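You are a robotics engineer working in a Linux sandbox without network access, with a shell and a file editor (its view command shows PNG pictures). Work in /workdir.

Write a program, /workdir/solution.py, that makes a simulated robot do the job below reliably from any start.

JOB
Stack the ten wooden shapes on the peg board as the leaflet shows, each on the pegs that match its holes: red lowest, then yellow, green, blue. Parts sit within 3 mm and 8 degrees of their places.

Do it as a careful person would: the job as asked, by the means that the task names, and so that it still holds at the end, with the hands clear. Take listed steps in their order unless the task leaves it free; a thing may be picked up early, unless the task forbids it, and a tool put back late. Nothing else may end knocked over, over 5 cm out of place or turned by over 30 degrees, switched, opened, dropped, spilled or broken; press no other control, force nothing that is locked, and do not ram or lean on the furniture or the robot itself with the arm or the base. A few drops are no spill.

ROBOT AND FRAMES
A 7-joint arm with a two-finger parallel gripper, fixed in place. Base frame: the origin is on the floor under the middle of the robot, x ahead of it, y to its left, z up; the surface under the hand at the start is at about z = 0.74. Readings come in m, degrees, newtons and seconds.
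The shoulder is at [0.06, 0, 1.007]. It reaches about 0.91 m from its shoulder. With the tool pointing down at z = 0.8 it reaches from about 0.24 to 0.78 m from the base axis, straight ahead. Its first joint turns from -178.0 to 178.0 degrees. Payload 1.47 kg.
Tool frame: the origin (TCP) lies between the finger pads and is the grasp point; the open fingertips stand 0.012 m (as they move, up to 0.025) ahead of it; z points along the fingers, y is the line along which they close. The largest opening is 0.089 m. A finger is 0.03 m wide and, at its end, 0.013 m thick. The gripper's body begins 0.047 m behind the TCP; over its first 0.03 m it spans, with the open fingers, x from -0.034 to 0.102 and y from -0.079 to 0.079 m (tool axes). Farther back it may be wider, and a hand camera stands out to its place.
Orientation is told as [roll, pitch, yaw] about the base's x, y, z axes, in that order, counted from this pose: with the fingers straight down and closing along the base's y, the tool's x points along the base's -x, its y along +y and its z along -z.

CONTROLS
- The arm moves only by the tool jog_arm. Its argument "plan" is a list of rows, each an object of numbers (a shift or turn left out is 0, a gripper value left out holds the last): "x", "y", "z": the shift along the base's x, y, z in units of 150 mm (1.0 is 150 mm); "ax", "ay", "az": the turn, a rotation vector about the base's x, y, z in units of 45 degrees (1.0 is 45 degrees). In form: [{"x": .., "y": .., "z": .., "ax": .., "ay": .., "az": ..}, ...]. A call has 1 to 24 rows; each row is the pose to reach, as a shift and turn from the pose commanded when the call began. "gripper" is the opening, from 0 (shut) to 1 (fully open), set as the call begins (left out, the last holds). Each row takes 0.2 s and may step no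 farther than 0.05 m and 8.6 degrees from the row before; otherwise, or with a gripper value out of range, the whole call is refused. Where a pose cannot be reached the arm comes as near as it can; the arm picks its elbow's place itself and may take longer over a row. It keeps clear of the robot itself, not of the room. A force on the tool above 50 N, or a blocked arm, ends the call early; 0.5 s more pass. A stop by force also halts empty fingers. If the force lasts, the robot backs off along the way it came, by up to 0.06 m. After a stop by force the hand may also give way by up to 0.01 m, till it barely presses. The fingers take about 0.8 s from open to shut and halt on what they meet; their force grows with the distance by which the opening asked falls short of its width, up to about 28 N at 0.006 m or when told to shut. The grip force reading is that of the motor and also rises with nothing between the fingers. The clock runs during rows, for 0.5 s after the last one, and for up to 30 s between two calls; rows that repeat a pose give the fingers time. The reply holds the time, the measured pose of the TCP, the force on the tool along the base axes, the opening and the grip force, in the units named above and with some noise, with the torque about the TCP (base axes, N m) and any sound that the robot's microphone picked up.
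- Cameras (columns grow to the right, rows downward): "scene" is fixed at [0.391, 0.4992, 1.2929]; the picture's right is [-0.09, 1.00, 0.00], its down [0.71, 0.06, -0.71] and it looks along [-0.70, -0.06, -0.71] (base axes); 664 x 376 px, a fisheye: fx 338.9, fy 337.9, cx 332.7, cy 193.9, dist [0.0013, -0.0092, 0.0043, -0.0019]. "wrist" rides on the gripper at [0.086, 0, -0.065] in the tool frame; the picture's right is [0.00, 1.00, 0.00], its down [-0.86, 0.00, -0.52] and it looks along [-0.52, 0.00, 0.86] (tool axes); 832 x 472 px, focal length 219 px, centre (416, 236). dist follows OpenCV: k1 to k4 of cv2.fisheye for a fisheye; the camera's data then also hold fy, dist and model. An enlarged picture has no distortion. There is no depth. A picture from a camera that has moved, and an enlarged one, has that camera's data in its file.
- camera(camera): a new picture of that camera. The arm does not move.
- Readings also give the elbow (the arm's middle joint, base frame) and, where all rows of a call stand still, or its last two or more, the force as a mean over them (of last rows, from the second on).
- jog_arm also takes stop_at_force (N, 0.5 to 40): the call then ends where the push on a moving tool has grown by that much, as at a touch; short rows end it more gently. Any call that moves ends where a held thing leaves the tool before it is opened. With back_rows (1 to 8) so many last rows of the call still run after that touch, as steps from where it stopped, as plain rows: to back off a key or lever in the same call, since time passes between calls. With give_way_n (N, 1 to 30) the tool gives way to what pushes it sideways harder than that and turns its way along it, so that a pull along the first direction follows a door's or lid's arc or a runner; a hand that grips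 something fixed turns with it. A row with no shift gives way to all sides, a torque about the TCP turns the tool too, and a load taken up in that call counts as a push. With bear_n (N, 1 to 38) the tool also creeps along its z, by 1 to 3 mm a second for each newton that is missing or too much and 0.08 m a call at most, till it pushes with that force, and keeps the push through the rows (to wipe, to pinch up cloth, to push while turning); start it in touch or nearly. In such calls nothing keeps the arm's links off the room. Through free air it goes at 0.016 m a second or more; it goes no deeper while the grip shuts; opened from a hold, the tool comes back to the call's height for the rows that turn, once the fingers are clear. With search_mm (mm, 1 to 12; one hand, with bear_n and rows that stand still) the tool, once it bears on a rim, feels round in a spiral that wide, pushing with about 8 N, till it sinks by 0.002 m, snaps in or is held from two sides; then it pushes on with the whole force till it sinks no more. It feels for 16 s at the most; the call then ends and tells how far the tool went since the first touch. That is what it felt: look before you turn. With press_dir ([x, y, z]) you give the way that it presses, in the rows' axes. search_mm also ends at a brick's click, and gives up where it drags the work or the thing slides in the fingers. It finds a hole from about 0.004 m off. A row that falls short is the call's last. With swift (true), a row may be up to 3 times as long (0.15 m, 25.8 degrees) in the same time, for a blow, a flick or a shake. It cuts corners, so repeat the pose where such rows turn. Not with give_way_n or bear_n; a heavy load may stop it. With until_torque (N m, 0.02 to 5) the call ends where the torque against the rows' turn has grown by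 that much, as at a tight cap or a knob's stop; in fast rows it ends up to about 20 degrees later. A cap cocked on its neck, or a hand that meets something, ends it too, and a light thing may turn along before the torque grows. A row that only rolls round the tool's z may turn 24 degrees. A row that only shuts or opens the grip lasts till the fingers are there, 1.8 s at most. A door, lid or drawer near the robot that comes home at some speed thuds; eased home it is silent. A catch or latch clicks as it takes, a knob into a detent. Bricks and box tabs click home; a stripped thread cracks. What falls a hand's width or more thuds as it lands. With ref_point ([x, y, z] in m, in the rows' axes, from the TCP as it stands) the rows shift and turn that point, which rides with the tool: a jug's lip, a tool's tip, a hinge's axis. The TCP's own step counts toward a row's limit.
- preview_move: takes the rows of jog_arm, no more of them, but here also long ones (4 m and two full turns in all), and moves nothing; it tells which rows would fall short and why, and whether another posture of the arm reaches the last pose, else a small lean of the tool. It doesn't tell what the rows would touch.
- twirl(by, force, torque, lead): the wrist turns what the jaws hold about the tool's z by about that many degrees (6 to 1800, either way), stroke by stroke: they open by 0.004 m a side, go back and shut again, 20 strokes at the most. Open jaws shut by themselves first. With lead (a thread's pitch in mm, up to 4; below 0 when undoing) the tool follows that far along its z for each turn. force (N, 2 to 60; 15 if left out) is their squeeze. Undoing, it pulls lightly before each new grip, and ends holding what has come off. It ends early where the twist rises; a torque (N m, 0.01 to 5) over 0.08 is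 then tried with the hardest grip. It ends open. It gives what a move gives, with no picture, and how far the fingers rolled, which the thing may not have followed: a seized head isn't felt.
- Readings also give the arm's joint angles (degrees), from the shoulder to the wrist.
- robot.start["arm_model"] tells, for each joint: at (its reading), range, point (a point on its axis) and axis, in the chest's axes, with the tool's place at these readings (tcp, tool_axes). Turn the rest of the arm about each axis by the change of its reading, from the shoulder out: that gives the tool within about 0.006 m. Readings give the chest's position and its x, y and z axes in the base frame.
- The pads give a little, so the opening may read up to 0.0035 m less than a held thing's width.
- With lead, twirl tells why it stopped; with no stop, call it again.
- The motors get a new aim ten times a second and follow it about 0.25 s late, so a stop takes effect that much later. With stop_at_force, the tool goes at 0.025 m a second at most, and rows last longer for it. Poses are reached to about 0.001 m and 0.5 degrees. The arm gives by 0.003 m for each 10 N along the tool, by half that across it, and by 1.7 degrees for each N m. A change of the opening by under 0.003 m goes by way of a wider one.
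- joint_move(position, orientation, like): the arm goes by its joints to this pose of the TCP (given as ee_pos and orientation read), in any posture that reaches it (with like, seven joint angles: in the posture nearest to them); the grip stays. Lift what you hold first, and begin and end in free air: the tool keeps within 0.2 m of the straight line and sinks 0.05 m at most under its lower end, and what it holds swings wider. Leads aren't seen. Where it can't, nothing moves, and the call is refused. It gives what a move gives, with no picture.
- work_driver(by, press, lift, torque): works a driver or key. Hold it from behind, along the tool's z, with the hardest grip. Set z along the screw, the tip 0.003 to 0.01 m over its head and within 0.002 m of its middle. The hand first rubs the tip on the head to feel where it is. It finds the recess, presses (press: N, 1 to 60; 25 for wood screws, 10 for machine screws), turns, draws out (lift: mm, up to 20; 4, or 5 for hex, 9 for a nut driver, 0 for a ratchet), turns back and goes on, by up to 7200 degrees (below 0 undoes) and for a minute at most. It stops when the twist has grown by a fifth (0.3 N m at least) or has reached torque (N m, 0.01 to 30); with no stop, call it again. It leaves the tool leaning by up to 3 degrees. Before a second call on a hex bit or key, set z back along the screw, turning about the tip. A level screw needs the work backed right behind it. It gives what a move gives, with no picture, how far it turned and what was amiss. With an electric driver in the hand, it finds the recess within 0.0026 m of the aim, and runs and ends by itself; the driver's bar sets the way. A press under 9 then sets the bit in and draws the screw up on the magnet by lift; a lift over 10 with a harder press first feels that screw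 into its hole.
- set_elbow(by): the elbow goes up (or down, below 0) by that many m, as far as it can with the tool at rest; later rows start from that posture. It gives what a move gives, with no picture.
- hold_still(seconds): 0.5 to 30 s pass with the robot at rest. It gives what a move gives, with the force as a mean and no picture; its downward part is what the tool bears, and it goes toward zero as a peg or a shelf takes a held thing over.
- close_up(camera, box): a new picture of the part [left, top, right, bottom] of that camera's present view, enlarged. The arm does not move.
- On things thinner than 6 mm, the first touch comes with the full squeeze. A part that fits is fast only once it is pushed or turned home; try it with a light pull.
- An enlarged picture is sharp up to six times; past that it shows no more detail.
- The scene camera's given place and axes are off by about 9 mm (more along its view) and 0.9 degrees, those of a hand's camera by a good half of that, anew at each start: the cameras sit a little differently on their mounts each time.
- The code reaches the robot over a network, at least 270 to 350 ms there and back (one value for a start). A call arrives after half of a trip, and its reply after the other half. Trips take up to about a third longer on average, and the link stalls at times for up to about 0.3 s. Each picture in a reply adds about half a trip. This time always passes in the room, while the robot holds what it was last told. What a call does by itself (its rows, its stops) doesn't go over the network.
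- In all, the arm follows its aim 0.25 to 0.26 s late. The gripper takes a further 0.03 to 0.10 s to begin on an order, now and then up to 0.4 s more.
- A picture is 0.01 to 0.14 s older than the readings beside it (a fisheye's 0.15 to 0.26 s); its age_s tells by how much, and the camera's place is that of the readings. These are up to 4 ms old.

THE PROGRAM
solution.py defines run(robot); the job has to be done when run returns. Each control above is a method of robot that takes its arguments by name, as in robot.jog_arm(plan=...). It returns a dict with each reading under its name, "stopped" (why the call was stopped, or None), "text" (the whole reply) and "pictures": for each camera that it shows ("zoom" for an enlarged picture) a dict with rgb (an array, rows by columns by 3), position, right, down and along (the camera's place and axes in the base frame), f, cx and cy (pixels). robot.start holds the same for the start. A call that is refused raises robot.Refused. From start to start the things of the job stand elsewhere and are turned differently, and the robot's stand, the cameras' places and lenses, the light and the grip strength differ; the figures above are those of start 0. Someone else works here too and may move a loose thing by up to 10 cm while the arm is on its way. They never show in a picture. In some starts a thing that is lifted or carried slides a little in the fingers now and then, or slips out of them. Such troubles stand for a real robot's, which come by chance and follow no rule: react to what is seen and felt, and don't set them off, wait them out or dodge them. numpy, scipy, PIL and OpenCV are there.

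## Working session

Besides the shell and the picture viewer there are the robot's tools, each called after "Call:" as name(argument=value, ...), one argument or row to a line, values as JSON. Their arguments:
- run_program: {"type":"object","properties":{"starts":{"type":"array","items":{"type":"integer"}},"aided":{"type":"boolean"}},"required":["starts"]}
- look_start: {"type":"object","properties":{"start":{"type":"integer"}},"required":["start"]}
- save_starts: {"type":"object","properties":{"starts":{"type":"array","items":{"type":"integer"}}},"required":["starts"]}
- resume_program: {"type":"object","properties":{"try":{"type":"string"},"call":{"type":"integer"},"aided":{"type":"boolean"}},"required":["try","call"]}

Start 0 reads:
t: 0.0
ee_pos: [0.2562, 0.4608, 1.0895]
orientation: [0.0, 0.0, 0.0]
contact_force: [0.2, -0.3, -0.1]
moment: [-0.02, 0.01, -0.01]
grip_width: 0.0891
finger_force: 0.1
joint angles: [66.9, 4.7, 0.0, 91.3, 0.0, 84.1, -113.0]
elbow: [0.0883, 0.0688, 1.2937]
chest position: [0.0001, -0.0, 1.0071]
chest axes: [[1.0, -0.0002, 0.0], [0.0002, 1.0, 0.0], [0.0, 0.0, 1.0]]
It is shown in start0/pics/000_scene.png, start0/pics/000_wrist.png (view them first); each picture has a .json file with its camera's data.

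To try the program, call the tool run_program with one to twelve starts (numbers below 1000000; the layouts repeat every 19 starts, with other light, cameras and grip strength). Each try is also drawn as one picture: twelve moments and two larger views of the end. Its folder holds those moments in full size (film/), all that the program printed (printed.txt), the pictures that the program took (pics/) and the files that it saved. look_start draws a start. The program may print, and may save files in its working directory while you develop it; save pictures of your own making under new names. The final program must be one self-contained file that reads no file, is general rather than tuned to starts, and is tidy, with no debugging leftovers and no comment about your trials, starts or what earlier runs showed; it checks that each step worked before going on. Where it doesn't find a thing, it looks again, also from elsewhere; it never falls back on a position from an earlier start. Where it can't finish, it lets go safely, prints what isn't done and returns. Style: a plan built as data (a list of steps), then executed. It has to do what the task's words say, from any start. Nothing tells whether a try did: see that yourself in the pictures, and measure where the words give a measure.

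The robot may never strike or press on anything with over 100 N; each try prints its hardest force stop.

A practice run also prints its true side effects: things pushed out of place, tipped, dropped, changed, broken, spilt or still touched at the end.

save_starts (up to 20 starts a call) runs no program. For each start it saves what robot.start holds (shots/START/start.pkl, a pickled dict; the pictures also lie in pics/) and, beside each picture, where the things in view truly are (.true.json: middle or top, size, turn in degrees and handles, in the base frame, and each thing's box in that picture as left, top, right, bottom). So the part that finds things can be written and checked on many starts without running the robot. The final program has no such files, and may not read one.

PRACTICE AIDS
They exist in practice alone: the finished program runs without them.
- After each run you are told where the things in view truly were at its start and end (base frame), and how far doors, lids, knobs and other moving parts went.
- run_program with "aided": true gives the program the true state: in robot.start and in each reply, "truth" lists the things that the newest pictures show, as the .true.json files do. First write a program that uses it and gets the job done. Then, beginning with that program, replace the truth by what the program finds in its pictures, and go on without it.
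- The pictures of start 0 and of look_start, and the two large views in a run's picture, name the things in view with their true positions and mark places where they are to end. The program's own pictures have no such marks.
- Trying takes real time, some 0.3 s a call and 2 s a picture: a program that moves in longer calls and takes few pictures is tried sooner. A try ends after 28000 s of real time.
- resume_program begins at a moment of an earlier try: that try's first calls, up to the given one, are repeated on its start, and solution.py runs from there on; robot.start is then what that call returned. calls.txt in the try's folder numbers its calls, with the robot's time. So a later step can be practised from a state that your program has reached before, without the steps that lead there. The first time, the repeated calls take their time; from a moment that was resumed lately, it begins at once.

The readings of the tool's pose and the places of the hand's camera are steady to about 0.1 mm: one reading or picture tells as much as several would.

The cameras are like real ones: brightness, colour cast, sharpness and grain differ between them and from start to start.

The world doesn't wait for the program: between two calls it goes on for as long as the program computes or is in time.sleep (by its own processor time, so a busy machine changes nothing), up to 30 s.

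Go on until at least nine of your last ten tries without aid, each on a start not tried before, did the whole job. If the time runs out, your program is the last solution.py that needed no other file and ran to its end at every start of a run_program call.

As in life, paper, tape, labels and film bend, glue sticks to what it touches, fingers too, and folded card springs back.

```bash
cd /workdir; ls -laR . | head -50; cat start0/pics/*.json; nproc; free -g; python3 -c "import cv2, numpy, scipy; print(cv2.__version__, numpy.__version__, scipy.__version__)"
```

```text
.:
total 16
drwxr-xr-x  4 agent agent 4096 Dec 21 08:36 .
drwxr-xr-x 22 root  root  4096 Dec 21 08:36 ..
drwxr-xr-x  2 agent agent 4096 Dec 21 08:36 pics
drwxr-xr-x  3 agent agent 4096 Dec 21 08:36 start0

./pics:
total 8
drwxr-xr-x 2 agent agent 4096 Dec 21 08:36 .
drwxr-xr-x 4 agent agent 4096 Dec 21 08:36 ..

./start0:
total 12
drwxr-xr-x 3 agent agent 4096 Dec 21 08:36 .
drwxr-xr-x 4 agent agent 4096 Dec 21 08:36 ..
drwxr-xr-x 2 agent agent 4096 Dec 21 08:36 pics

./start0/pics:
total 808
drwxr-xr-x 2 agent agent   4096 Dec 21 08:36 .
drwxr-xr-x 3 agent agent   4096 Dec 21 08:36 ..
-rw-r--r-- 1 agent agent    273 Jan  1  1970 000_scene.json
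-rw-r--r-- 1 agent agent 349798 Jan  1  1970 000_scene.png
-rw-r--r-- 1 agent agent    197 Jan  1  1970 000_wrist.json
-rw-r--r-- 1 agent agent 457455 Jan  1  1970 000_wrist.png
{"position": [0.391, 0.4992, 1.2929], "right": [-0.0908, 0.9959, 0.0], "down": [0.7062, 0.0644, -0.7051], "along": [-0.7022, -0.064, -0.7091], "f": 338.9, "cx": 332.7, "cy": 193.9, "fy": 337.9, "dist": [0.0013, -0.0092, 0.0043, -0.0019], "model": "fisheye", "age_s": 0.159}{"position": [0.1702, 0.4616, 1.1538], "right": [0.0005, 1.0, -0.0004], "down": [0.8559, -0.0002, 0.5171], "along": [0.5171, -0.0005, -0.8559], "f": 219.1, "cx": 416.0, "cy": 236.0, "age_s": 0.045}2
               total        used        free      shared  buff/cache   available
Mem:               3           0           3           0           0           3
Swap:              0           0           0
4.12.0 2.3.5 1.16.1
```

View /workdir/start0/pics/000_scene.png

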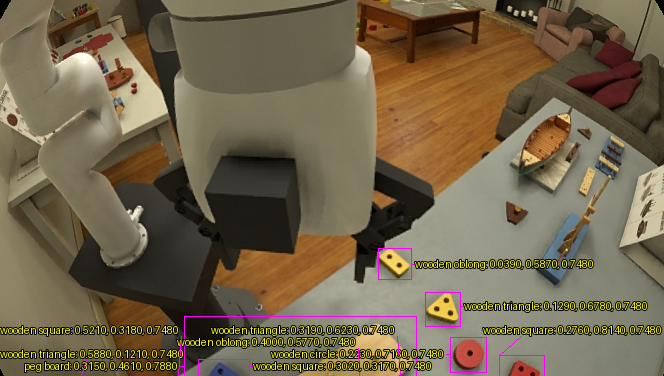

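View /workdir/start0/pics/000_wrist.png

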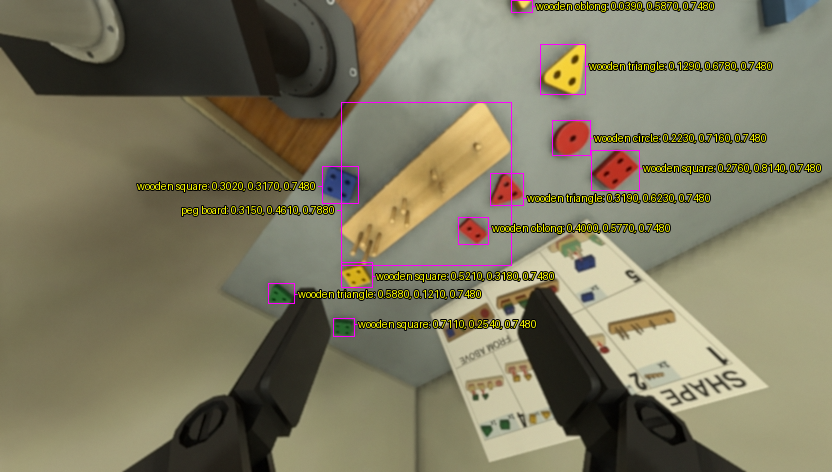

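Call:
save_starts(
  starts=[0,1,2,3,4,5,6,7,8,9,10,11,12,13,14,15,16,17,18],
)

```text
shots/0: start.pkl, pics/000_scene.true.json, pics/000_wrist.true.json
shots/1: start.pkl, pics/000_scene.true.json, pics/000_wrist.true.json
shots/2: start.pkl, pics/000_scene.true.json, pics/000_wrist.true.json
shots/3: start.pkl, pics/000_scene.true.json, pics/000_wrist.true.json
shots/4: start.pkl, pics/000_scene.true.json, pics/000_wrist.true.json
shots/5: start.pkl, pics/000_scene.true.json, pics/000_wrist.true.json
shots/6: start.pkl, pics/000_scene.true.json, pics/000_wrist.true.json
shots/7: start.pkl, pics/000_scene.true.json, pics/000_wrist.true.json
shots/8: start.pkl, pics/000_scene.true.json, pics/000_wrist.true.json
shots/9: start.pkl, pics/000_scene.true.json, pics/000_wrist.true.json
shots/10: start.pkl, pics/000_scene.true.json, pics/000_wrist.true.json
shots/11: start.pkl, pics/000_scene.true.json, pics/000_wrist.true.json
shots/12: start.pkl, pics/000_scene.true.json, pics/000_wrist.true.json
shots/13: start.pkl, pics/000_scene.true.json, pics/000_wrist.true.json
shots/14: start.pkl, pics/000_scene.true.json, pics/000_wrist.true.json
shots/15: start.pkl, pics/000_scene.true.json, pics/000_wrist.true.json
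shots/16: start.pkl, pics/000_scene.true.json, pics/000_wrist.true.json
shots/17: start.pkl, pics/000_scene.true.json, pics/000_wrist.true.json
shots/18: start.pkl, pics/000_scene.true.json, pics/000_wrist.true.json
```

Call:
look_start(
  start=1,
)

```text
t: 0.0
ee_pos: [0.4235, 0.1863, 1.0947]
orientation: [0.0, -0.1, 0.0]
contact_force: [0.6, 0.1, 0.1]
moment: [-0.02, 0.0, 0.0]
grip_width: 0.0888
finger_force: 0.0
joint angles: [80.8, -20.1, -44.0, 109.7, -13.9, 85.2, -140.3]
elbow: [0.0888, -0.0719, 1.2951]
chest position: [-0.0002, -0.0001, 1.007]
chest axes: [[1.0, 0.0, 0.0], [0.0, 1.0, 0.0], [0.0, 0.0, 1.0]]
pictures: runs/002_start1/pics/000_scene.png, runs/002_start1/pics/000_wrist.png
```

```bash
cd /workdir; cat shots/0/pics/000_wrist.true.json; echo; ls shots/0/pics; python3 -c "
import pickle
d=pickle.load(open('shots/0/start.pkl','rb'))
for k,v in d.items():
    if k=='pictures':
        for c,p in v.items(): print(c,{a:(b if a!='rgb' else b.shape) for a,b in p.items()})
    else: print(k,v)
"
```

```text
{"time_s": 0.0, "things": [{"name": "peg board", "centre": [0.315, 0.461, 0.788], "size": [0.34, 0.096, 0.096], "yaw": -49.0, "tilt": 0, "foot_top_z": [0.74, 0.836], "box": [341, 102, 511, 265]}, {"name": "wooden circle", "centre": [0.223, 0.716, 0.748], "size": [0.052, 0.052, 0.016], "yaw": 93.0, "tilt": 0, "foot_top_z": [0.74, 0.756], "box": [552, 120, 590, 155]}, {"name": "wooden oblong", "centre": [0.4, 0.577, 0.748], "size": [0.032, 0.056, 0.016], "yaw": 140.0, "tilt": 0, "foot_top_z": [0.74, 0.756], "box": [458, 217, 488, 244]}, {"name": "wooden oblong", "centre": [0.039, 0.587, 0.748], "size": [0.032, 0.056, 0.016], "yaw": 135.0, "tilt": 0, "foot_top_z": [0.74, 0.756], "box": [511, 0, 532, 12]}, {"name": "wooden triangle", "centre": [0.319, 0.623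, 0.748], "size": [0.058, 0.053, 0.016], "yaw": -133.0, "tilt": 0, "foot_top_z": [0.74, 0.756], "box": [490, 173, 523, 205]}, {"name": "wooden triangle", "centre": [0.129, 0.678, 0.748], "size": [0.058, 0.053, 0.016], "yaw": 72.0, "tilt": 0, "foot_top_z": [0.74, 0.756], "box": [540, 44, 585, 94]}, {"name": "wooden triangle", "centre": [0.588, 0.121, 0.748], "size": [0.058, 0.053, 0.016], "yaw": -29.0, "tilt": 0, "foot_top_z": [0.74, 0.756], "box": [268, 283, 294, 303]}, {"name": "wooden square", "centre": [0.276, 0.814, 0.748], "size": [0.052, 0.052, 0.016], "yaw": -33.0, "tilt": 0, "foot_top_z": [0.74, 0.756], "box": [591, 150, 639, 190]}, {"name": "wooden square", "centre": [0.521, 0.318, 0.748], "size": [0.052, 0.052, 0.016], "yaw": -71.0, "tilt": 0, "foot_top_z": [0.74, 0.756], "box": [341, 262, 372, 287]}, {"name": "wooden square", "centre": [0.711, 0.254, 0.748], "size": [0.052, 0.052, 0.016], "yaw": 169.0, "tilt": 0, "foot_top_z": [0.74, 0.756], "box": [333, 318, 354, 336]}, {"name": "wooden square", "centre": [0.302, 0.317, 0.748], "size": [0.052, 0.052, 0.016], "yaw": -24.0, "tilt": 0, "foot_top_z": [0.74, 0.756], "box": [322, 166, 358, 203]}]}
000_scene.json
000_scene.png
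000_scene.true.json
000_wrist.json
000_wrist.png
000_wrist.true.json
stopped None
text t: 0.0
ee_pos: [0.2562, 0.4608, 1.0895]
orientation: [0.0, 0.0, 0.0]
contact_force: [0.2, -0.3, -0.1]
moment: [-0.02, 0.01, -0.01]
grip_width: 0.0891
finger_force: 0.1
joint angles: [66.9, 4.7, 0.0, 91.3, 0.0, 84.1, -113.0]
elbow: [0.0883, 0.0688, 1.2937]
chest position: [0.0001, -0.0, 1.0071]
chest axes: [[1.0, -0.0002, 0.0], [0.0002, 1.0, 0.0], [0.0, 0.0, 1.0]]
t 0.0
ee_pos [0.2562, 0.4608, 1.0895]
orientation [0.0, 0.0, 0.0]
contact_force [0.2, -0.3, -0.1]
moment [-0.02, 0.01, -0.01]
grip_width 0.0891
finger_force 0.1
joint angles [66.9, 4.7, 0.0, 91.3, 0.0, 84.1, -113.0]
elbow [0.0883, 0.0688, 1.2937]
chest position [0.0001, -0.0, 1.0071]
chest axes [[1.0, -0.0002, 0.0], [0.0002, 1.0, 0.0], [0.0, 0.0, 1.0]]
scene {'position': array([0.391 , 0.4992, 1.2929]), 'right': array([-0.0908,  0.9959,  0.    ]), 'down': array([ 0.7062,  0.0644, -0.7051]), 'along': array([-0.7022, -0.064 , -0.7091]), 'f': 338.9, 'cx': 332.7, 'cy': 193.9, 'fy': 337.9, 'dist': array([ 0.0013, -0.0092,  0.0043, -0.0019]), 'model': 'fisheye', 'age_s': 0.159, 'rgb': (376, 664, 3)}
wrist {'position': array([0.1702, 0.4616, 1.1538]), 'right': array([ 5.e-04,  1.e+00, -4.e-04]), 'down': array([ 8.559e-01, -2.000e-04,  5.171e-01]), 'along': array([ 5.171e-01, -5.000e-04, -8.559e-01]), 'f': 219.1, 'cx': 416.0, 'cy': 236.0, 'age_s': 0.045, 'rgb': (472, 832, 3)}
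arm_model {'at': [66.95, 4.67, 0.0, 91.27, 0.0, 84.06, -113.04], 'range': [[-175.0, 175.0], [-116.0, 118.0], [-175.0, 175.0], [-3.0, 181.0], [-175.0, 175.0], [-95.0, 178.0], [-175.0, 175.0]], 'point': [[0.06, 0.0, 0.0], [0.06, 0.0, 0.0], [0.0693, 0.022, 0.292], [0.0898, 0.0701, 0.2878], [0.2264, 0.3909, 0.3294], [0.2264, 0.3909, 0.3294], [0.2562, 0.4609, 0.2324]], 'axis': [[0.0, 0.0, 1.0], [-0.9201, 0.3916, 0.0], [0.0319, 0.0749, 0.9967], [-0.9201, 0.3916, 0.0], [0.3895, 0.9152, -0.1035], [-0.9201, 0.3916, -0.0001], [0.0001, 0.0, -1.0]], 'slides': [False, False, False, False, False, False, False], 'tcp': [0.2562, 0.4609, 0.0826], 'tool_axes': [[-1.0, 0.0002, -0.0001], [0.0002, 1.0, 0.0], [0.0001, 0.0, -1.0]]}
```

View /workdir/runs/002_start1/pics/000_wrist.png

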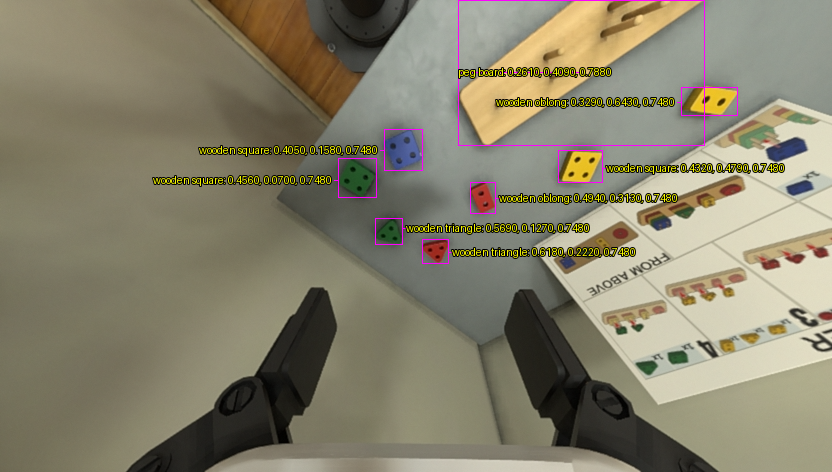

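View /workdir/runs/002_start1/pics/000_scene.png

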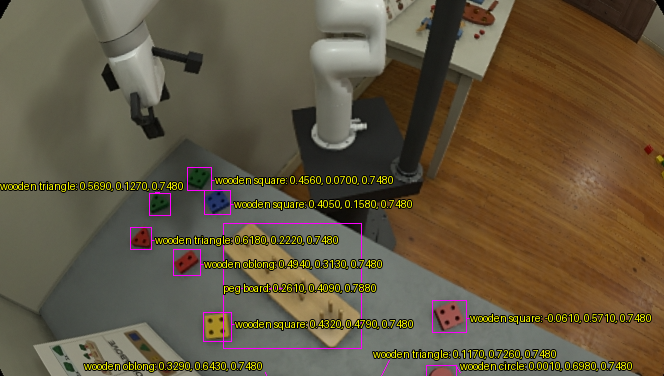

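```bash
cd /workdir; mkdir -p dev; cat > dev/mont.py <<'E'
import pickle, json, numpy as np, cv2
for cam in ['wrist','scene']:
    ims=[]
    for s in range(19):
        d=pickle.load(open(f'shots/{s}/start.pkl','rb'))
        im=d['pictures'][cam]['rgb'][:,:,::-1].copy()
        im=cv2.resize(im,(500,284),interpolation=cv2.INTER_AREA)
        cv2.putText(im,str(s),(5,25),0,0.9,(0,255,255),2)
        ims.append(im)
    ims.append(ims[0]*0)
    cv2.imwrite(f'dev/m_{cam}.png',np.vstack([np.hstack(ims[i*4:i*4+4]) for i in range(5)]))
for s in range(19):
    d=pickle.load(open(f'shots/{s}/start.pkl','rb'))
    print(s,d['ee_pos'],d['orientation'],d['joint angles'],d['pictures']['scene']['position'],d['pictures']['scene']['along'],d['pictures']['wrist']['f'],d['pictures']['wrist']['rgb'].shape)
    T={}
    for cam in ['wrist','scene']:
        for t in json.load(open(f'shots/{s}/pics/000_{cam}.true.json'))['things']:
            T[(t['name'],tuple(t['centre']))]=t
    for t in T.values(): print('    ',t['name'],t['centre'],t['size'],t['yaw'],t['tilt'],'r=%.3f az=%.0f'%(np.hypot(t['centre'][0]-.06,t['centre'][1]),np.degrees(np.arctan2(t['centre'][1],t['centre'][0]-.06))))
E
python3 dev/mont.py
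```

```text
0 [0.2562, 0.4608, 1.0895] [0.0, 0.0, 0.0] [66.9, 4.7, 0.0, 91.3, 0.0, 84.1, -113.0] [0.391  0.4992 1.2929] [-0.7022 -0.064  -0.7091] 219.1 (472, 832, 3)
     peg board [0.315, 0.461, 0.788] [0.34, 0.096, 0.096] -49.0 0 r=0.527 az=61
     wooden circle [0.223, 0.716, 0.748] [0.052, 0.052, 0.016] 93.0 0 r=0.734 az=77
     wooden oblong [0.4, 0.577, 0.748] [0.032, 0.056, 0.016] 140.0 0 r=0.670 az=59
     wooden oblong [0.039, 0.587, 0.748] [0.032, 0.056, 0.016] 135.0 0 r=0.587 az=92
     wooden triangle [0.319, 0.623, 0.748] [0.058, 0.053, 0.016] -133.0 0 r=0.675 az=67
     wooden triangle [0.129, 0.678, 0.748] [0.058, 0.053, 0.016] 72.0 0 r=0.682 az=84
     wooden triangle [0.588, 0.121, 0.748] [0.058, 0.053, 0.016] -29.0 0 r=0.542 az=13
     wooden square [0.276, 0.814, 0.748] [0.052, 0.052, 0.016] -33.0 0 r=0.842 az=75
     wooden square [0.521, 0.318, 0.748] [0.052, 0.052, 0.016] -71.0 0 r=0.560 az=35
     wooden square [0.711, 0.254, 0.748] [0.052, 0.052, 0.016] 169.0 0 r=0.699 az=21
     wooden square [0.302, 0.317, 0.748] [0.052, 0.052, 0.016] -24.0 0 r=0.399 az=53
1 [0.4235, 0.1863, 1.0947] [0.0, -0.1, 0.0] [80.8, -20.1, -44.0, 109.7, -13.9, 85.2, -140.3] [0.2184 0.6431 1.4514] [-0.1294 -0.5384 -0.8327] 219.1 (472, 832, 3)
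     peg board [0.261, 0.409, 0.788] [0.34, 0.096, 0.096] 126.0 0 r=0.456 az=64
     wooden circle [0.001, 0.698, 0.748] [0.052, 0.052, 0.016] -111.0 0 r=0.700 az=95
     wooden oblong [0.494, 0.313, 0.748] [0.032, 0.056, 0.016] 119.0 0 r=0.535 az=36
     wooden oblong [0.329, 0.643, 0.748] [0.032, 0.056, 0.016] 173.0 0 r=0.697 az=67
     wooden triangle [0.618, 0.222, 0.748] [0.058, 0.053, 0.016] 164.0 0 r=0.601 az=22
     wooden triangle [0.117, 0.726, 0.748] [0.058, 0.053, 0.016] 44.0 0 r=0.728 az=86
     wooden triangle [0.569, 0.127, 0.748] [0.058, 0.053, 0.016] 75.0 0 r=0.525 az=14
     wooden square [-0.061, 0.571, 0.748] [0.052, 0.052, 0.016] -176.0 0 r=0.584 az=102
     wooden square [0.432, 0.479, 0.748] [0.052, 0.052, 0.016] 178.0 0 r=0.606 az=52
     wooden square [0.456, 0.07, 0.748] [0.052, 0.052, 0.016] 146.0 0 r=0.402 az=10
     wooden square [0.405, 0.158, 0.748] [0.052, 0.052, 0.016] 112.0 0 r=0.379 az=25
2 [0.1514, 0.3624, 1.0329] [0.0, 0.0, 0.0] [76.5, -20.4, -0.6, 126.4, -0.2, 74.0, -104.0] [0.0563 0.5068 1.2931] [ 0.4887  0.5317 -0.6917] 219.1 (472, 832, 3)
     peg board [0.275, 0.503, 0.788] [0.34, 0.096, 0.096] 133.0 0 r=0.547 az=67
     wooden circle [0.056, 0.614, 0.748] [0.052, 0.052, 0.016] 41.0 0 r=0.614 az=90
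     wooden oblong [0.452, 0.452, 0.748] [0.032, 0.056, 0.016] -136.0 0 r=0.598 az=49
     wooden oblong [0.285, 0.748, 0.748] [0.032, 0.056, 0.016] 129.0 0 r=0.781 az=73
     wooden triangle [0.411, 0.592, 0.748] [0.058, 0.053, 0.016] -72.0 0 r=0.688 az=59
     wooden triangle [0.031, 0.721, 0.748] [0.058, 0.053, 0.016] 78.0 0 r=0.722 az=92
     wooden triangle [0.635, 0.284, 0.748] [0.058, 0.053, 0.016] -122.0 0 r=0.641 az=26
     wooden square [0.3, 0.639, 0.748] [0.052, 0.052, 0.016] -51.0 0 r=0.683 az=69
     wooden square [0.499, 0.321, 0.748] [0.052, 0.052, 0.016] 73.0 0 r=0.544 az=36
     wooden square [0.51, 0.531, 0.748] [0.052, 0.052, 0.016] -66.0 0 r=0.696 az=50
     wooden square [0.153, 0.466, 0.748] [0.052, 0.052, 0.016] -174.0 0 r=0.475 az=79
3 [0.3946, 0.2417, 1.0886] [0.0, 0.0, 0.0] [43.5, -12.8, -6.6, 110.3, -1.5, 82.3, -142.8] [0.0512 0.642  1.4521] [ 0.0964 -0.6308 -0.7699] 219.1 (472, 832, 3)
     peg board [0.225, 0.369, 0.788] [0.34, 0.096, 0.096] -37.0 0 r=0.404 az=66
     wooden circle [0.113, 0.636, 0.748] [0.052, 0.052, 0.016] 131.0 0 r=0.638 az=85
     wooden oblong [0.602, 0.137, 0.748] [0.032, 0.056, 0.016] 119.0 0 r=0.559 az=14
     wooden oblong [0.055, 0.526, 0.748] [0.032, 0.056, 0.016] -88.0 0 r=0.526 az=91
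     wooden triangle [0.496, 0.412, 0.748] [0.058, 0.053, 0.016] -176.0 0 r=0.600 az=43
     wooden triangle [0.002, 0.717, 0.748] [0.058, 0.053, 0.016] -50.0 0 r=0.719 az=95
     wooden triangle [0.426, 0.166, 0.748] [0.058, 0.053, 0.016] 146.0 0 r=0.402 az=24
     wooden square [0.22, 0.788, 0.748] [0.052, 0.052, 0.016] -133.0 0 r=0.804 az=79
     wooden square [0.351, 0.477, 0.748] [0.052, 0.052, 0.016] -27.0 0 r=0.559 az=59
     wooden square [0.452, 0.315, 0.748] [0.052, 0.052, 0.016] 135.0 0 r=0.503 az=39
     wooden square [0.341, 0.603, 0.748] [0.052, 0.052, 0.016] 48.0 0 r=0.665 az=65
4 [0.3718, 0.1236, 1.0721] [0.0, 0.0, 0.0] [68.3, -35.6, -33.7, 125.2, -18.9, 85.9, -138.8] [0.2284 0.6494 1.2924] [ 0.6535 -0.0436 -0.7557] 219.1 (472, 832, 3)
     peg board [0.433, 0.154, 0.788] [0.34, 0.096, 0.096] -91.0 0 r=0.404 az=22
     wooden circle [0.33, 0.251, 0.748] [0.052, 0.052, 0.016] 160.0 0 r=0.369 az=43
     wooden oblong [0.342, 0.128, 0.748] [0.032, 0.056, 0.016] 172.0 0 r=0.310 az=24
     wooden oblong [0.473, 0.403, 0.748] [0.032, 0.056, 0.016] -52.0 0 r=0.577 az=44
     wooden triangle [0.739, -0.063, 0.748] [0.058, 0.053, 0.016] -145.0 0 r=0.682 az=-5
     wooden triangle [0.544, 0.556, 0.748] [0.058, 0.053, 0.016] 74.0 0 r=0.737 az=49
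     wooden triangle [0.511, -0.235, 0.748] [0.058, 0.053, 0.016] 156.0 0 r=0.509 az=-28
     wooden square [0.64, 0.332, 0.748] [0.052, 0.052, 0.016] -2.0 0 r=0.668 az=30
     wooden square [0.62, 0.025, 0.748] [0.052, 0.052, 0.016] -170.0 0 r=0.561 az=3
     wooden square [0.393, -0.136, 0.748] [0.052, 0.052, 0.016] 123.0 0 r=0.360 az=-22
     wooden square [0.495, -0.089, 0.748] [0.052, 0.052, 0.016] -164.0 0 r=0.444 az=-12
5 [0.1745, 0.3134, 1.0732] [0.0, 0.0, 0.0] [67.5, -28.2, 1.9, 126.0, 0.9, 82.1, -111.0] [0.0575 0.4922 1.2951] [ 0.5793 -0.6093 -0.5414] 219.1 (472, 832, 3)
     peg board [0.294, 0.393, 0.788] [0.34, 0.096, 0.096] -36.0 0 r=0.457 az=59
     wooden circle [0.013, 0.632, 0.748] [0.052, 0.052, 0.016] -27.0 0 r=0.634 az=94
     wooden oblong [0.504, 0.177, 0.748] [0.032, 0.056, 0.016] 119.0 0 r=0.478 az=22
     wooden oblong [0.333, 0.567, 0.748] [0.032, 0.056, 0.016] 58.0 0 r=0.629 az=64
     wooden triangle [0.494, 0.387, 0.748] [0.058, 0.053, 0.016] 24.0 0 r=0.581 az=42
     wooden triangle [0.366, 0.681, 0.748] [0.058, 0.053, 0.016] -66.0 0 r=0.747 az=66
     wooden triangle [0.538, 0.487, 0.748] [0.058, 0.053, 0.016] -68.0 0 r=0.682 az=46
     wooden square [0.245, 0.671, 0.748] [0.052, 0.052, 0.016] -56.0 0 r=0.696 az=75
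     wooden square [0.46, 0.54, 0.748] [0.052, 0.052, 0.016] 133.0 0 r=0.672 az=53
     wooden square [0.602, 0.378, 0.748] [0.052, 0.052, 0.016] -39.0 0 r=0.661 az=35
     wooden square [0.407, 0.45, 0.748] [0.052, 0.052, 0.016] -130.0 0 r=0.568 az=52
6 [0.2619, 0.3428, 1.0164] [0.0, 0.0, 0.0] [60.2, -15.4, -0.6, 124.7, -0.2, 70.7, -120.3] [0.0546 0.6465 1.2906] [ 0.3655 -0.2669 -0.8917] 219.1 (472, 832, 3)
     peg board [0.208, 0.462, 0.788] [0.34, 0.096, 0.096] 121.0 0 r=0.485 az=72
     wooden circle [0.41, 0.482, 0.748] [0.052, 0.052, 0.016] 74.0 0 r=0.596 az=54
     wooden oblong [0.419, 0.238, 0.748] [0.032, 0.056, 0.016] 109.0 0 r=0.431 az=34
     wooden oblong [0.256, 0.809, 0.748] [0.032, 0.056, 0.016] -155.0 0 r=0.832 az=76
     wooden triangle [0.593, 0.304, 0.748] [0.058, 0.053, 0.016] -64.0 0 r=0.614 az=30
     wooden triangle [0.371, 0.687, 0.748] [0.058, 0.053, 0.016] 4.0 0 r=0.754 az=66
     wooden triangle [0.544, 0.108, 0.748] [0.058, 0.053, 0.016] -150.0 0 r=0.496 az=13
     wooden square [0.184, 0.708, 0.748] [0.052, 0.052, 0.016] -52.0 0 r=0.719 az=80
     wooden square [0.701, 0.263, 0.748] [0.052, 0.052, 0.016] -87.0 0 r=0.693 az=22
     wooden square [0.517, 0.522, 0.748] [0.052, 0.052, 0.016] 115.0 0 r=0.694 az=49
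     wooden square [0.483, 0.416, 0.748] [0.052, 0.052, 0.016] 97.0 0 r=0.593 az=45
7 [0.4595, 0.0549, 1.0085] [0.0, 0.0, -0.1] [90.9, -44.5, -63.1, 122.0, -39.0, 83.8, -138.6] [0.0591 0.6497 1.4531] [ 0.7171 -0.024  -0.6965] 219.1 (472, 832, 3)
     peg board [0.379, 0.26, 0.788] [0.34, 0.096, 0.096] 80.0 0 r=0.412 az=39
     wooden circle [0.65, 0.441, 0.748] [0.052, 0.052, 0.016] -154.0 0 r=0.737 az=37
     wooden oblong [0.516, -0.245, 0.748] [0.032, 0.056, 0.016] -66.0 0 r=0.518 az=-28
     wooden oblong [0.561, 0.204, 0.748] [0.032, 0.056, 0.016] -126.0 0 r=0.541 az=22
     wooden triangle [0.615, 0.328, 0.748] [0.058, 0.053, 0.016] -123.0 0 r=0.645 az=31
     wooden triangle [0.441, 0.511, 0.748] [0.058, 0.053, 0.016] 177.0 0 r=0.637 az=53
     wooden triangle [0.495, -0.14, 0.748] [0.058, 0.053, 0.016] -3.0 0 r=0.457 az=-18
     wooden square [0.539, 0.447, 0.748] [0.052, 0.052, 0.016] -178.0 0 r=0.655 az=43
     wooden square [0.645, -0.031, 0.748] [0.052, 0.052, 0.016] 138.0 0 r=0.586 az=-3
     wooden square [0.395, -0.003, 0.748] [0.052, 0.052, 0.016] 108.0 0 r=0.335 az=-1
     wooden square [0.569, 0.109, 0.748] [0.052, 0.052, 0.016] -12.0 0 r=0.521 az=12
     shape stacker leaflet [0.83, 0.207, 0.873] [0.42, 0.193, 0.265] -94.0 0 r=0.797 az=15
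8 [0.246, 0.3859, 1.0498] [0.0, 0.0, 0.0] [63.6, -9.9, 0.6, 114.0, 0.1, 75.9, -115.8] [0.4004 0.496  1.4498] [ 0.0258 -0.3166 -0.9482] 219.1 (472, 832, 3)
     peg board [0.186, 0.468, 0.788] [0.34, 0.096, 0.096] 130.0 0 r=0.485 az=75
     wooden circle [0.032, 0.67, 0.748] [0.052, 0.052, 0.016] 151.0 0 r=0.671 az=92
     wooden oblong [0.309, 0.275, 0.748] [0.032, 0.056, 0.016] 152.0 0 r=0.371 az=48
     wooden oblong [0.35, 0.59, 0.748] [0.032, 0.056, 0.016] 71.0 0 r=0.657 az=64
     wooden triangle [0.379, 0.158, 0.748] [0.058, 0.053, 0.016] 101.0 0 r=0.356 az=26
     wooden triangle [0.007, 0.78, 0.748] [0.058, 0.053, 0.016] 23.0 0 r=0.782 az=94
     wooden triangle [0.497, 0.211, 0.748] [0.058, 0.053, 0.016] -67.0 0 r=0.485 az=26
     wooden square [-0.068, 0.573, 0.748] [0.052, 0.052, 0.016] -133.0 0 r=0.587 az=103
     wooden square [0.417, 0.384, 0.748] [0.052, 0.052, 0.016] -115.0 0 r=0.524 az=47
     wooden square [0.545, 0.316, 0.748] [0.052, 0.052, 0.016] -38.0 0 r=0.579 az=33
     wooden square [0.257, 0.656, 0.748] [0.052, 0.052, 0.016] -92.0 0 r=0.685 az=73
9 [0.2799, 0.3246, 1.0479] [0.0, 0.0, 0.0] [55.6, -16.9, 0.3, 121.0, 0.1, 76.0, -124.1] [0.2258 0.5032 1.451 ] [ 0.451   0.2487 -0.8571] 219.1 (472, 832, 3)
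     peg board [0.412, 0.239, 0.788] [0.34, 0.096, 0.096] -45.0 0 r=0.425 az=34
     wooden circle [0.263, 0.549, 0.748] [0.052, 0.052, 0.016] -135.0 0 r=0.585 az=70
     wooden oblong [0.408, 0.36, 0.748] [0.032, 0.056, 0.016] -141.0 0 r=0.501 az=46
     wooden oblong [0.369, 0.694, 0.748] [0.032, 0.056, 0.016] 119.0 0 r=0.760 az=66
     wooden triangle [0.56, 0.335, 0.748] [0.058, 0.053, 0.016] -88.0 0 r=0.602 az=34
     wooden triangle [0.122, 0.607, 0.748] [0.058, 0.053, 0.016] -144.0 0 r=0.610 az=84
     wooden triangle [0.647, 0.092, 0.748] [0.058, 0.053, 0.016] 74.0 0 r=0.594 az=9
     wooden square [0.366, 0.432, 0.748] [0.052, 0.052, 0.016] 16.0 0 r=0.529 az=55
     wooden square [0.49, 0.535, 0.748] [0.052, 0.052, 0.016] 165.0 0 r=0.686 az=51
     wooden square [0.693, 0.22, 0.748] [0.052, 0.052, 0.016] 34.0 0 r=0.670 az=19
     wooden square [0.232, 0.398, 0.748] [0.052, 0.052, 0.016] 39.0 0 r=0.434 az=67
10 [0.3008, 0.436, 1.002] [0.0, 0.0, 0.0] [60.8, 4.2, 0.3, 106.1, 0.0, 69.6, -118.9] [0.0543 0.6445 1.2912] [ 0.3362 -0.4253 -0.8403] 219.1 (472, 832, 3)
     peg board [0.215, 0.487, 0.788] [0.34, 0.096, 0.096] -44.0 0 r=0.511 az=72
     wooden circle [-0.062, 0.71, 0.748] [0.052, 0.052, 0.016] -161.0 0 r=0.720 az=100
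     wooden oblong [0.285, 0.279, 0.748] [0.032, 0.056, 0.016] -89.0 0 r=0.358 az=51
     wooden oblong [0.477, 0.577, 0.748] [0.032, 0.056, 0.016] 164.0 0 r=0.712 az=54
     wooden triangle [0.455, 0.149, 0.748] [0.058, 0.053, 0.016] 82.0 0 r=0.422 az=21
     wooden triangle [0.296, 0.693, 0.748] [0.058, 0.053, 0.016] -130.0 0 r=0.732 az=71
     wooden triangle [0.508, 0.236, 0.748] [0.058, 0.053, 0.016] -37.0 0 r=0.506 az=28
     wooden square [0.316, 0.558, 0.748] [0.052, 0.052, 0.016] 67.0 0 r=0.614 az=65
     wooden square [0.579, 0.476, 0.748] [0.052, 0.052, 0.016] 115.0 0 r=0.704 az=43
     wooden square [0.403, 0.281, 0.748] [0.052, 0.052, 0.016] -109.0 0 r=0.443 az=39
     wooden square [0.497, 0.396, 0.748] [0.052, 0.052, 0.016] -47.0 0 r=0.590 az=42
     shape stacker leaflet [0.454, 0.822, 0.873] [0.42, 0.193, 0.265] -45.0 0 r=0.912 az=64
11 [0.1356, 0.3669, 1.0076] [0.0, 0.0, 0.0] [78.6, -19.8, -0.2, 130.0, -0.1, 69.7, -101.6] [0.3986 0.6396 1.2947] [-0.1135 -0.8123 -0.5721] 219.1 (472, 832, 3)
     peg board [0.252, 0.357, 0.788] [0.34, 0.096, 0.096] -56.0 0 r=0.405 az=62
     wooden circle [0.136, 0.61, 0.748] [0.052, 0.052, 0.016] -28.0 0 r=0.615 az=83
     wooden oblong [0.444, 0.151, 0.748] [0.032, 0.056, 0.016] 135.0 0 r=0.413 az=21
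     wooden oblong [0.354, 0.568, 0.748] [0.032, 0.056, 0.016] -99.0 0 r=0.640 az=63
     wooden triangle [0.554, 0.057, 0.748] [0.058, 0.053, 0.016] -167.0 0 r=0.497 az=7
     wooden triangle [0.212, 0.7, 0.748] [0.058, 0.053, 0.016] 102.0 0 r=0.716 az=78
     wooden triangle [0.686, 0.332, 0.748] [0.058, 0.053, 0.016] 16.0 0 r=0.709 az=28
     wooden square [-0.017, 0.602, 0.748] [0.052, 0.052, 0.016] -123.0 0 r=0.607 az=97
     wooden square [0.55, 0.445, 0.748] [0.052, 0.052, 0.016] -118.0 0 r=0.662 az=42
     wooden square [0.492, 0.301, 0.748] [0.052, 0.052, 0.016] 166.0 0 r=0.527 az=35
     wooden square [0.404, 0.379, 0.748] [0.052, 0.052, 0.016] 49.0 0 r=0.512 az=48
12 [0.4252, 0.182, 0.9987] [0.0, 0.0, 0.0] [71.4, -17.4, -40.4, 125.0, -12.0, 68.8, -143.3] [0.3973 0.6498 1.4495] [-0.2106 -0.0139 -0.9775] 219.1 (472, 832, 3)
     peg board [0.292, 0.341, 0.788] [0.34, 0.096, 0.096] 136.0 0 r=0.412 az=56
     wooden circle [0.019, 0.745, 0.748] [0.052, 0.052, 0.016] -164.0 0 r=0.746 az=93
     wooden oblong [0.308, 0.537, 0.748] [0.032, 0.056, 0.016] -97.0 0 r=0.592 az=65
     wooden oblong [0.112, 0.457, 0.748] [0.032, 0.056, 0.016] 125.0 0 r=0.460 az=84
     wooden triangle [0.489, 0.191, 0.748] [0.058, 0.053, 0.016] -158.0 0 r=0.470 az=24
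     wooden triangle [0.241, 0.589, 0.748] [0.058, 0.053, 0.016] 146.0 0 r=0.616 az=73
     wooden triangle [0.381, 0.487, 0.748] [0.058, 0.053, 0.016] 96.0 0 r=0.583 az=57
     wooden square [0.196, 0.69, 0.748] [0.052, 0.052, 0.016] -46.0 0 r=0.703 az=79
     wooden square [0.593, 0.477, 0.748] [0.052, 0.052, 0.016] -71.0 0 r=0.715 az=42
     wooden square [0.591, 0.344, 0.748] [0.052, 0.052, 0.016] -19.0 0 r=0.633 az=33
     wooden square [0.496, 0.45, 0.748] [0.052, 0.052, 0.016] -99.0 0 r=0.627 az=46
13 [0.3981, 0.0796, 1.0685] [0.0, 0.0, 0.0] [68.6, -36.7, -40.1, 123.7, -22.7, 86.3, -143.8] [0.0472 0.6444 1.2909] [-0.2227 -0.4345 -0.8727] 219.1 (472, 832, 3)
     peg board [0.119, 0.521, 0.788] [0.34, 0.096, 0.096] 149.0 0 r=0.524 az=84
     wooden circle [0.41, 0.481, 0.748] [0.052, 0.052, 0.016] 35.0 0 r=0.595 az=54
     wooden oblong [0.616, 0.37, 0.748] [0.032, 0.056, 0.016] -111.0 0 r=0.668 az=34
     wooden oblong [0.219, 0.684, 0.748] [0.032, 0.056, 0.016] -38.0 0 r=0.702 az=77
     wooden triangle [0.579, 0.253, 0.748] [0.058, 0.053, 0.016] -68.0 0 r=0.577 az=26
     wooden triangle [-0.035, 0.704, 0.748] [0.058, 0.053, 0.016] 178.0 0 r=0.710 az=98
     wooden triangle [0.52, 0.152, 0.748] [0.058, 0.053, 0.016] -145.0 0 r=0.484 az=18
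     wooden square [0.153, 0.743, 0.748] [0.052, 0.052, 0.016] 177.0 0 r=0.749 az=83
     wooden square [0.337, 0.369, 0.748] [0.052, 0.052, 0.016] 92.0 0 r=0.461 az=53
     wooden square [0.512, 0.334, 0.748] [0.052, 0.052, 0.016] -62.0 0 r=0.562 az=36
     wooden square [0.327, 0.595, 0.748] [0.052, 0.052, 0.016] 121.0 0 r=0.652 az=66
14 [-0.0294, 0.4007, 1.0921] [0.0, 0.0, 0.0] [102.2, -13.1, 0.4, 110.2, 0.1, 82.9, -77.5] [0.2129 0.4995 1.4513] [-0.5513 -0.0342 -0.8336] 219.1 (472, 832, 3)
     peg board [0.178, 0.468, 0.788] [0.34, 0.096, 0.096] -41.0 0 r=0.483 az=76
     wooden circle [0.123, 0.704, 0.748] [0.052, 0.052, 0.016] -69.0 0 r=0.707 az=85
     wooden oblong [0.364, 0.304, 0.748] [0.032, 0.056, 0.016] 161.0 0 r=0.430 az=45
     wooden oblong [0.192, 0.815, 0.748] [0.032, 0.056, 0.016] -141.0 0 r=0.826 az=81
     wooden triangle [0.569, 0.389, 0.748] [0.058, 0.053, 0.016] 149.0 0 r=0.641 az=37
     wooden triangle [0.014, 0.725, 0.748] [0.058, 0.053, 0.016] -55.0 0 r=0.726 az=94
     wooden triangle [0.609, 0.235, 0.748] [0.058, 0.053, 0.016] -39.0 0 r=0.597 az=23
     wooden square [0.305, 0.694, 0.748] [0.052, 0.052, 0.016] 171.0 0 r=0.736 az=71
     wooden square [0.321, 0.561, 0.748] [0.052, 0.052, 0.016] 3.0 0 r=0.619 az=65
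     wooden square [0.464, 0.326, 0.748] [0.052, 0.052, 0.016] 101.0 0 r=0.519 az=39
     wooden square [0.224, 0.599, 0.748] [0.052, 0.052, 0.016] 113.0 0 r=0.621 az=75
15 [0.3687, 0.1321, 1.0109] [0.0, 0.0, 0.0] [68.6, -35.8, -36.2, 135.0, -20.8, 76.1, -136.9] [0.3963 0.6419 1.4529] [-0.2916 -0.6342 -0.7161] 219.1 (472, 832, 3)
     peg board [0.191, 0.417, 0.788] [0.34, 0.096, 0.096] -45.0 0 r=0.437 az=73
     wooden circle [0.371, 0.618, 0.748] [0.052, 0.052, 0.016] -138.0 0 r=0.692 az=63
     wooden oblong [0.119, 0.343, 0.748] [0.032, 0.056, 0.016] -34.0 0 r=0.348 az=80
     wooden oblong [0.372, 0.392, 0.748] [0.032, 0.056, 0.016] 4.0 0 r=0.501 az=51
     wooden triangle [0.401, 0.235, 0.748] [0.058, 0.053, 0.016] -26.0 0 r=0.414 az=35
     wooden triangle [0.099, 0.702, 0.748] [0.058, 0.053, 0.016] -119.0 0 r=0.703 az=87
     wooden triangle [0.306, 0.132, 0.748] [0.058, 0.053, 0.016] -147.0 0 r=0.279 az=28
     wooden square [0.214, 0.568, 0.748] [0.052, 0.052, 0.016] 177.0 0 r=0.589 az=75
     wooden square [0.586, 0.216, 0.748] [0.052, 0.052, 0.016] 112.0 0 r=0.569 az=22
     wooden square [0.396, 0.096, 0.748] [0.052, 0.052, 0.016] 51.0 0 r=0.349 az=16
     wooden square [0.32, 0.463, 0.748] [0.052, 0.052, 0.016] -130.0 0 r=0.531 az=61
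16 [0.1141, 0.3451, 1.0924] [0.0, 0.1, 0.0] [80.6, -24.7, 0.3, 120.3, 0.2, 84.5, -99.1] [0.3955 0.5019 1.2902] [-0.3588  0.1443 -0.9222] 219.1 (472, 832, 3)
     peg board [0.155, 0.417, 0.788] [0.34, 0.096, 0.096] -60.0 0 r=0.428 az=77
     wooden circle [0.194, 0.672, 0.748] [0.052, 0.052, 0.016] 65.0 0 r=0.685 az=79
     wooden oblong [0.341, 0.153, 0.748] [0.032, 0.056, 0.016] -124.0 0 r=0.320 az=29
     wooden oblong [0.332, 0.605, 0.748] [0.032, 0.056, 0.016] 175.0 0 r=0.663 az=66
     wooden triangle [0.451, 0.48, 0.748] [0.058, 0.053, 0.016] 67.0 0 r=0.619 az=51
     wooden triangle [0.19, 0.801, 0.748] [0.058, 0.053, 0.016] 20.0 0 r=0.811 az=81
     wooden triangle [0.377, 0.267, 0.748] [0.058, 0.053, 0.016] 22.0 0 r=0.414 az=40
     wooden square [-0.024, 0.695, 0.748] [0.052, 0.052, 0.016] -176.0 0 r=0.700 az=97
     wooden square [0.245, 0.543, 0.748] [0.052, 0.052, 0.016] -115.0 0 r=0.574 az=71
     wooden square [0.533, 0.382, 0.748] [0.052, 0.052, 0.016] 8.0 0 r=0.608 az=39
     wooden square [0.102, 0.694, 0.748] [0.052, 0.052, 0.016] -44.0 0 r=0.695 az=87
17 [0.4403, 0.2642, 0.994] [0.0, 0.0, 0.0] [34.1, -2.2, 0.7, 115.0, 0.0, 67.2, -145.2] [0.3937 0.6512 1.2909] [-0.4937  0.0956 -0.8643] 219.1 (472, 832, 3)
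     peg board [0.267, 0.55, 0.788] [0.34, 0.096, 0.096] 34.0 0 r=0.588 az=69
     wooden circle [0.139, 0.622, 0.748] [0.052, 0.052, 0.016] -31.0 0 r=0.627 az=83
     wooden oblong [0.491, 0.077, 0.748] [0.032, 0.056, 0.016] -133.0 0 r=0.438 az=10
     wooden oblong [0.455, 0.452, 0.748] [0.032, 0.056, 0.016] 68.0 0 r=0.600 az=49
     wooden triangle [0.604, 0.334, 0.748] [0.058, 0.053, 0.016] -154.0 0 r=0.638 az=32
     wooden triangle [-0.001, 0.661, 0.748] [0.058, 0.053, 0.016] 1.0 0 r=0.664 az=95
     wooden triangle [0.429, 0.352, 0.748] [0.058, 0.053, 0.016] 60.0 0 r=0.510 az=44
     wooden square [0.079, 0.789, 0.748] [0.052, 0.052, 0.016] 110.0 0 r=0.789 az=89
     wooden square [0.306, 0.409, 0.748] [0.052, 0.052, 0.016] -61.0 0 r=0.477 az=59
     wooden square [0.366, 0.289, 0.748] [0.052, 0.052, 0.016] 42.0 0 r=0.421 az=43
     wooden square [0.264, 0.297, 0.748] [0.052, 0.052, 0.016] 55.0 0 r=0.360 az=56
18 [0.4561, -0.0161, 1.0765] [0.0, 0.0, 0.0] [79.7, -42.0, -57.0, 113.1, -34.2, 92.6, -150.9] [0.0588 0.4948 1.4543] [ 0.6842 -0.4111 -0.6023] 219.1 (472, 832, 3)
     peg board [0.309, 0.394, 0.788] [0.34, 0.096, 0.096] -37.0 0 r=0.466 az=58
     wooden circle [0.082, 0.704, 0.748] [0.052, 0.052, 0.016] -44.0 0 r=0.704 az=88
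     wooden oblong [0.725, 0.317, 0.748] [0.032, 0.056, 0.016] -162.0 0 r=0.737 az=25
     wooden oblong [0.253, 0.274, 0.748] [0.032, 0.056, 0.016] 50.0 0 r=0.335 az=55
     wooden triangle [0.677, 0.147, 0.748] [0.058, 0.053, 0.016] -179.0 0 r=0.634 az=13
     wooden triangle [0.331, 0.573, 0.748] [0.058, 0.053, 0.016] -139.0 0 r=0.634 az=65
     wooden triangle [0.455, 0.187, 0.748] [0.058, 0.053, 0.016] -114.0 0 r=0.437 az=25
     wooden square [0.14, 0.644, 0.748] [0.052, 0.052, 0.016] -45.0 0 r=0.649 az=83
     wooden square [0.508, 0.09, 0.748] [0.052, 0.052, 0.016] -126.0 0 r=0.457 az=11
     wooden square [0.584, 0.261, 0.748] [0.052, 0.052, 0.016] 47.0 0 r=0.585 az=26
     wooden square [0.503, 0.503, 0.748] [0.052, 0.052, 0.016] -59.0 0 r=0.670 az=49
```

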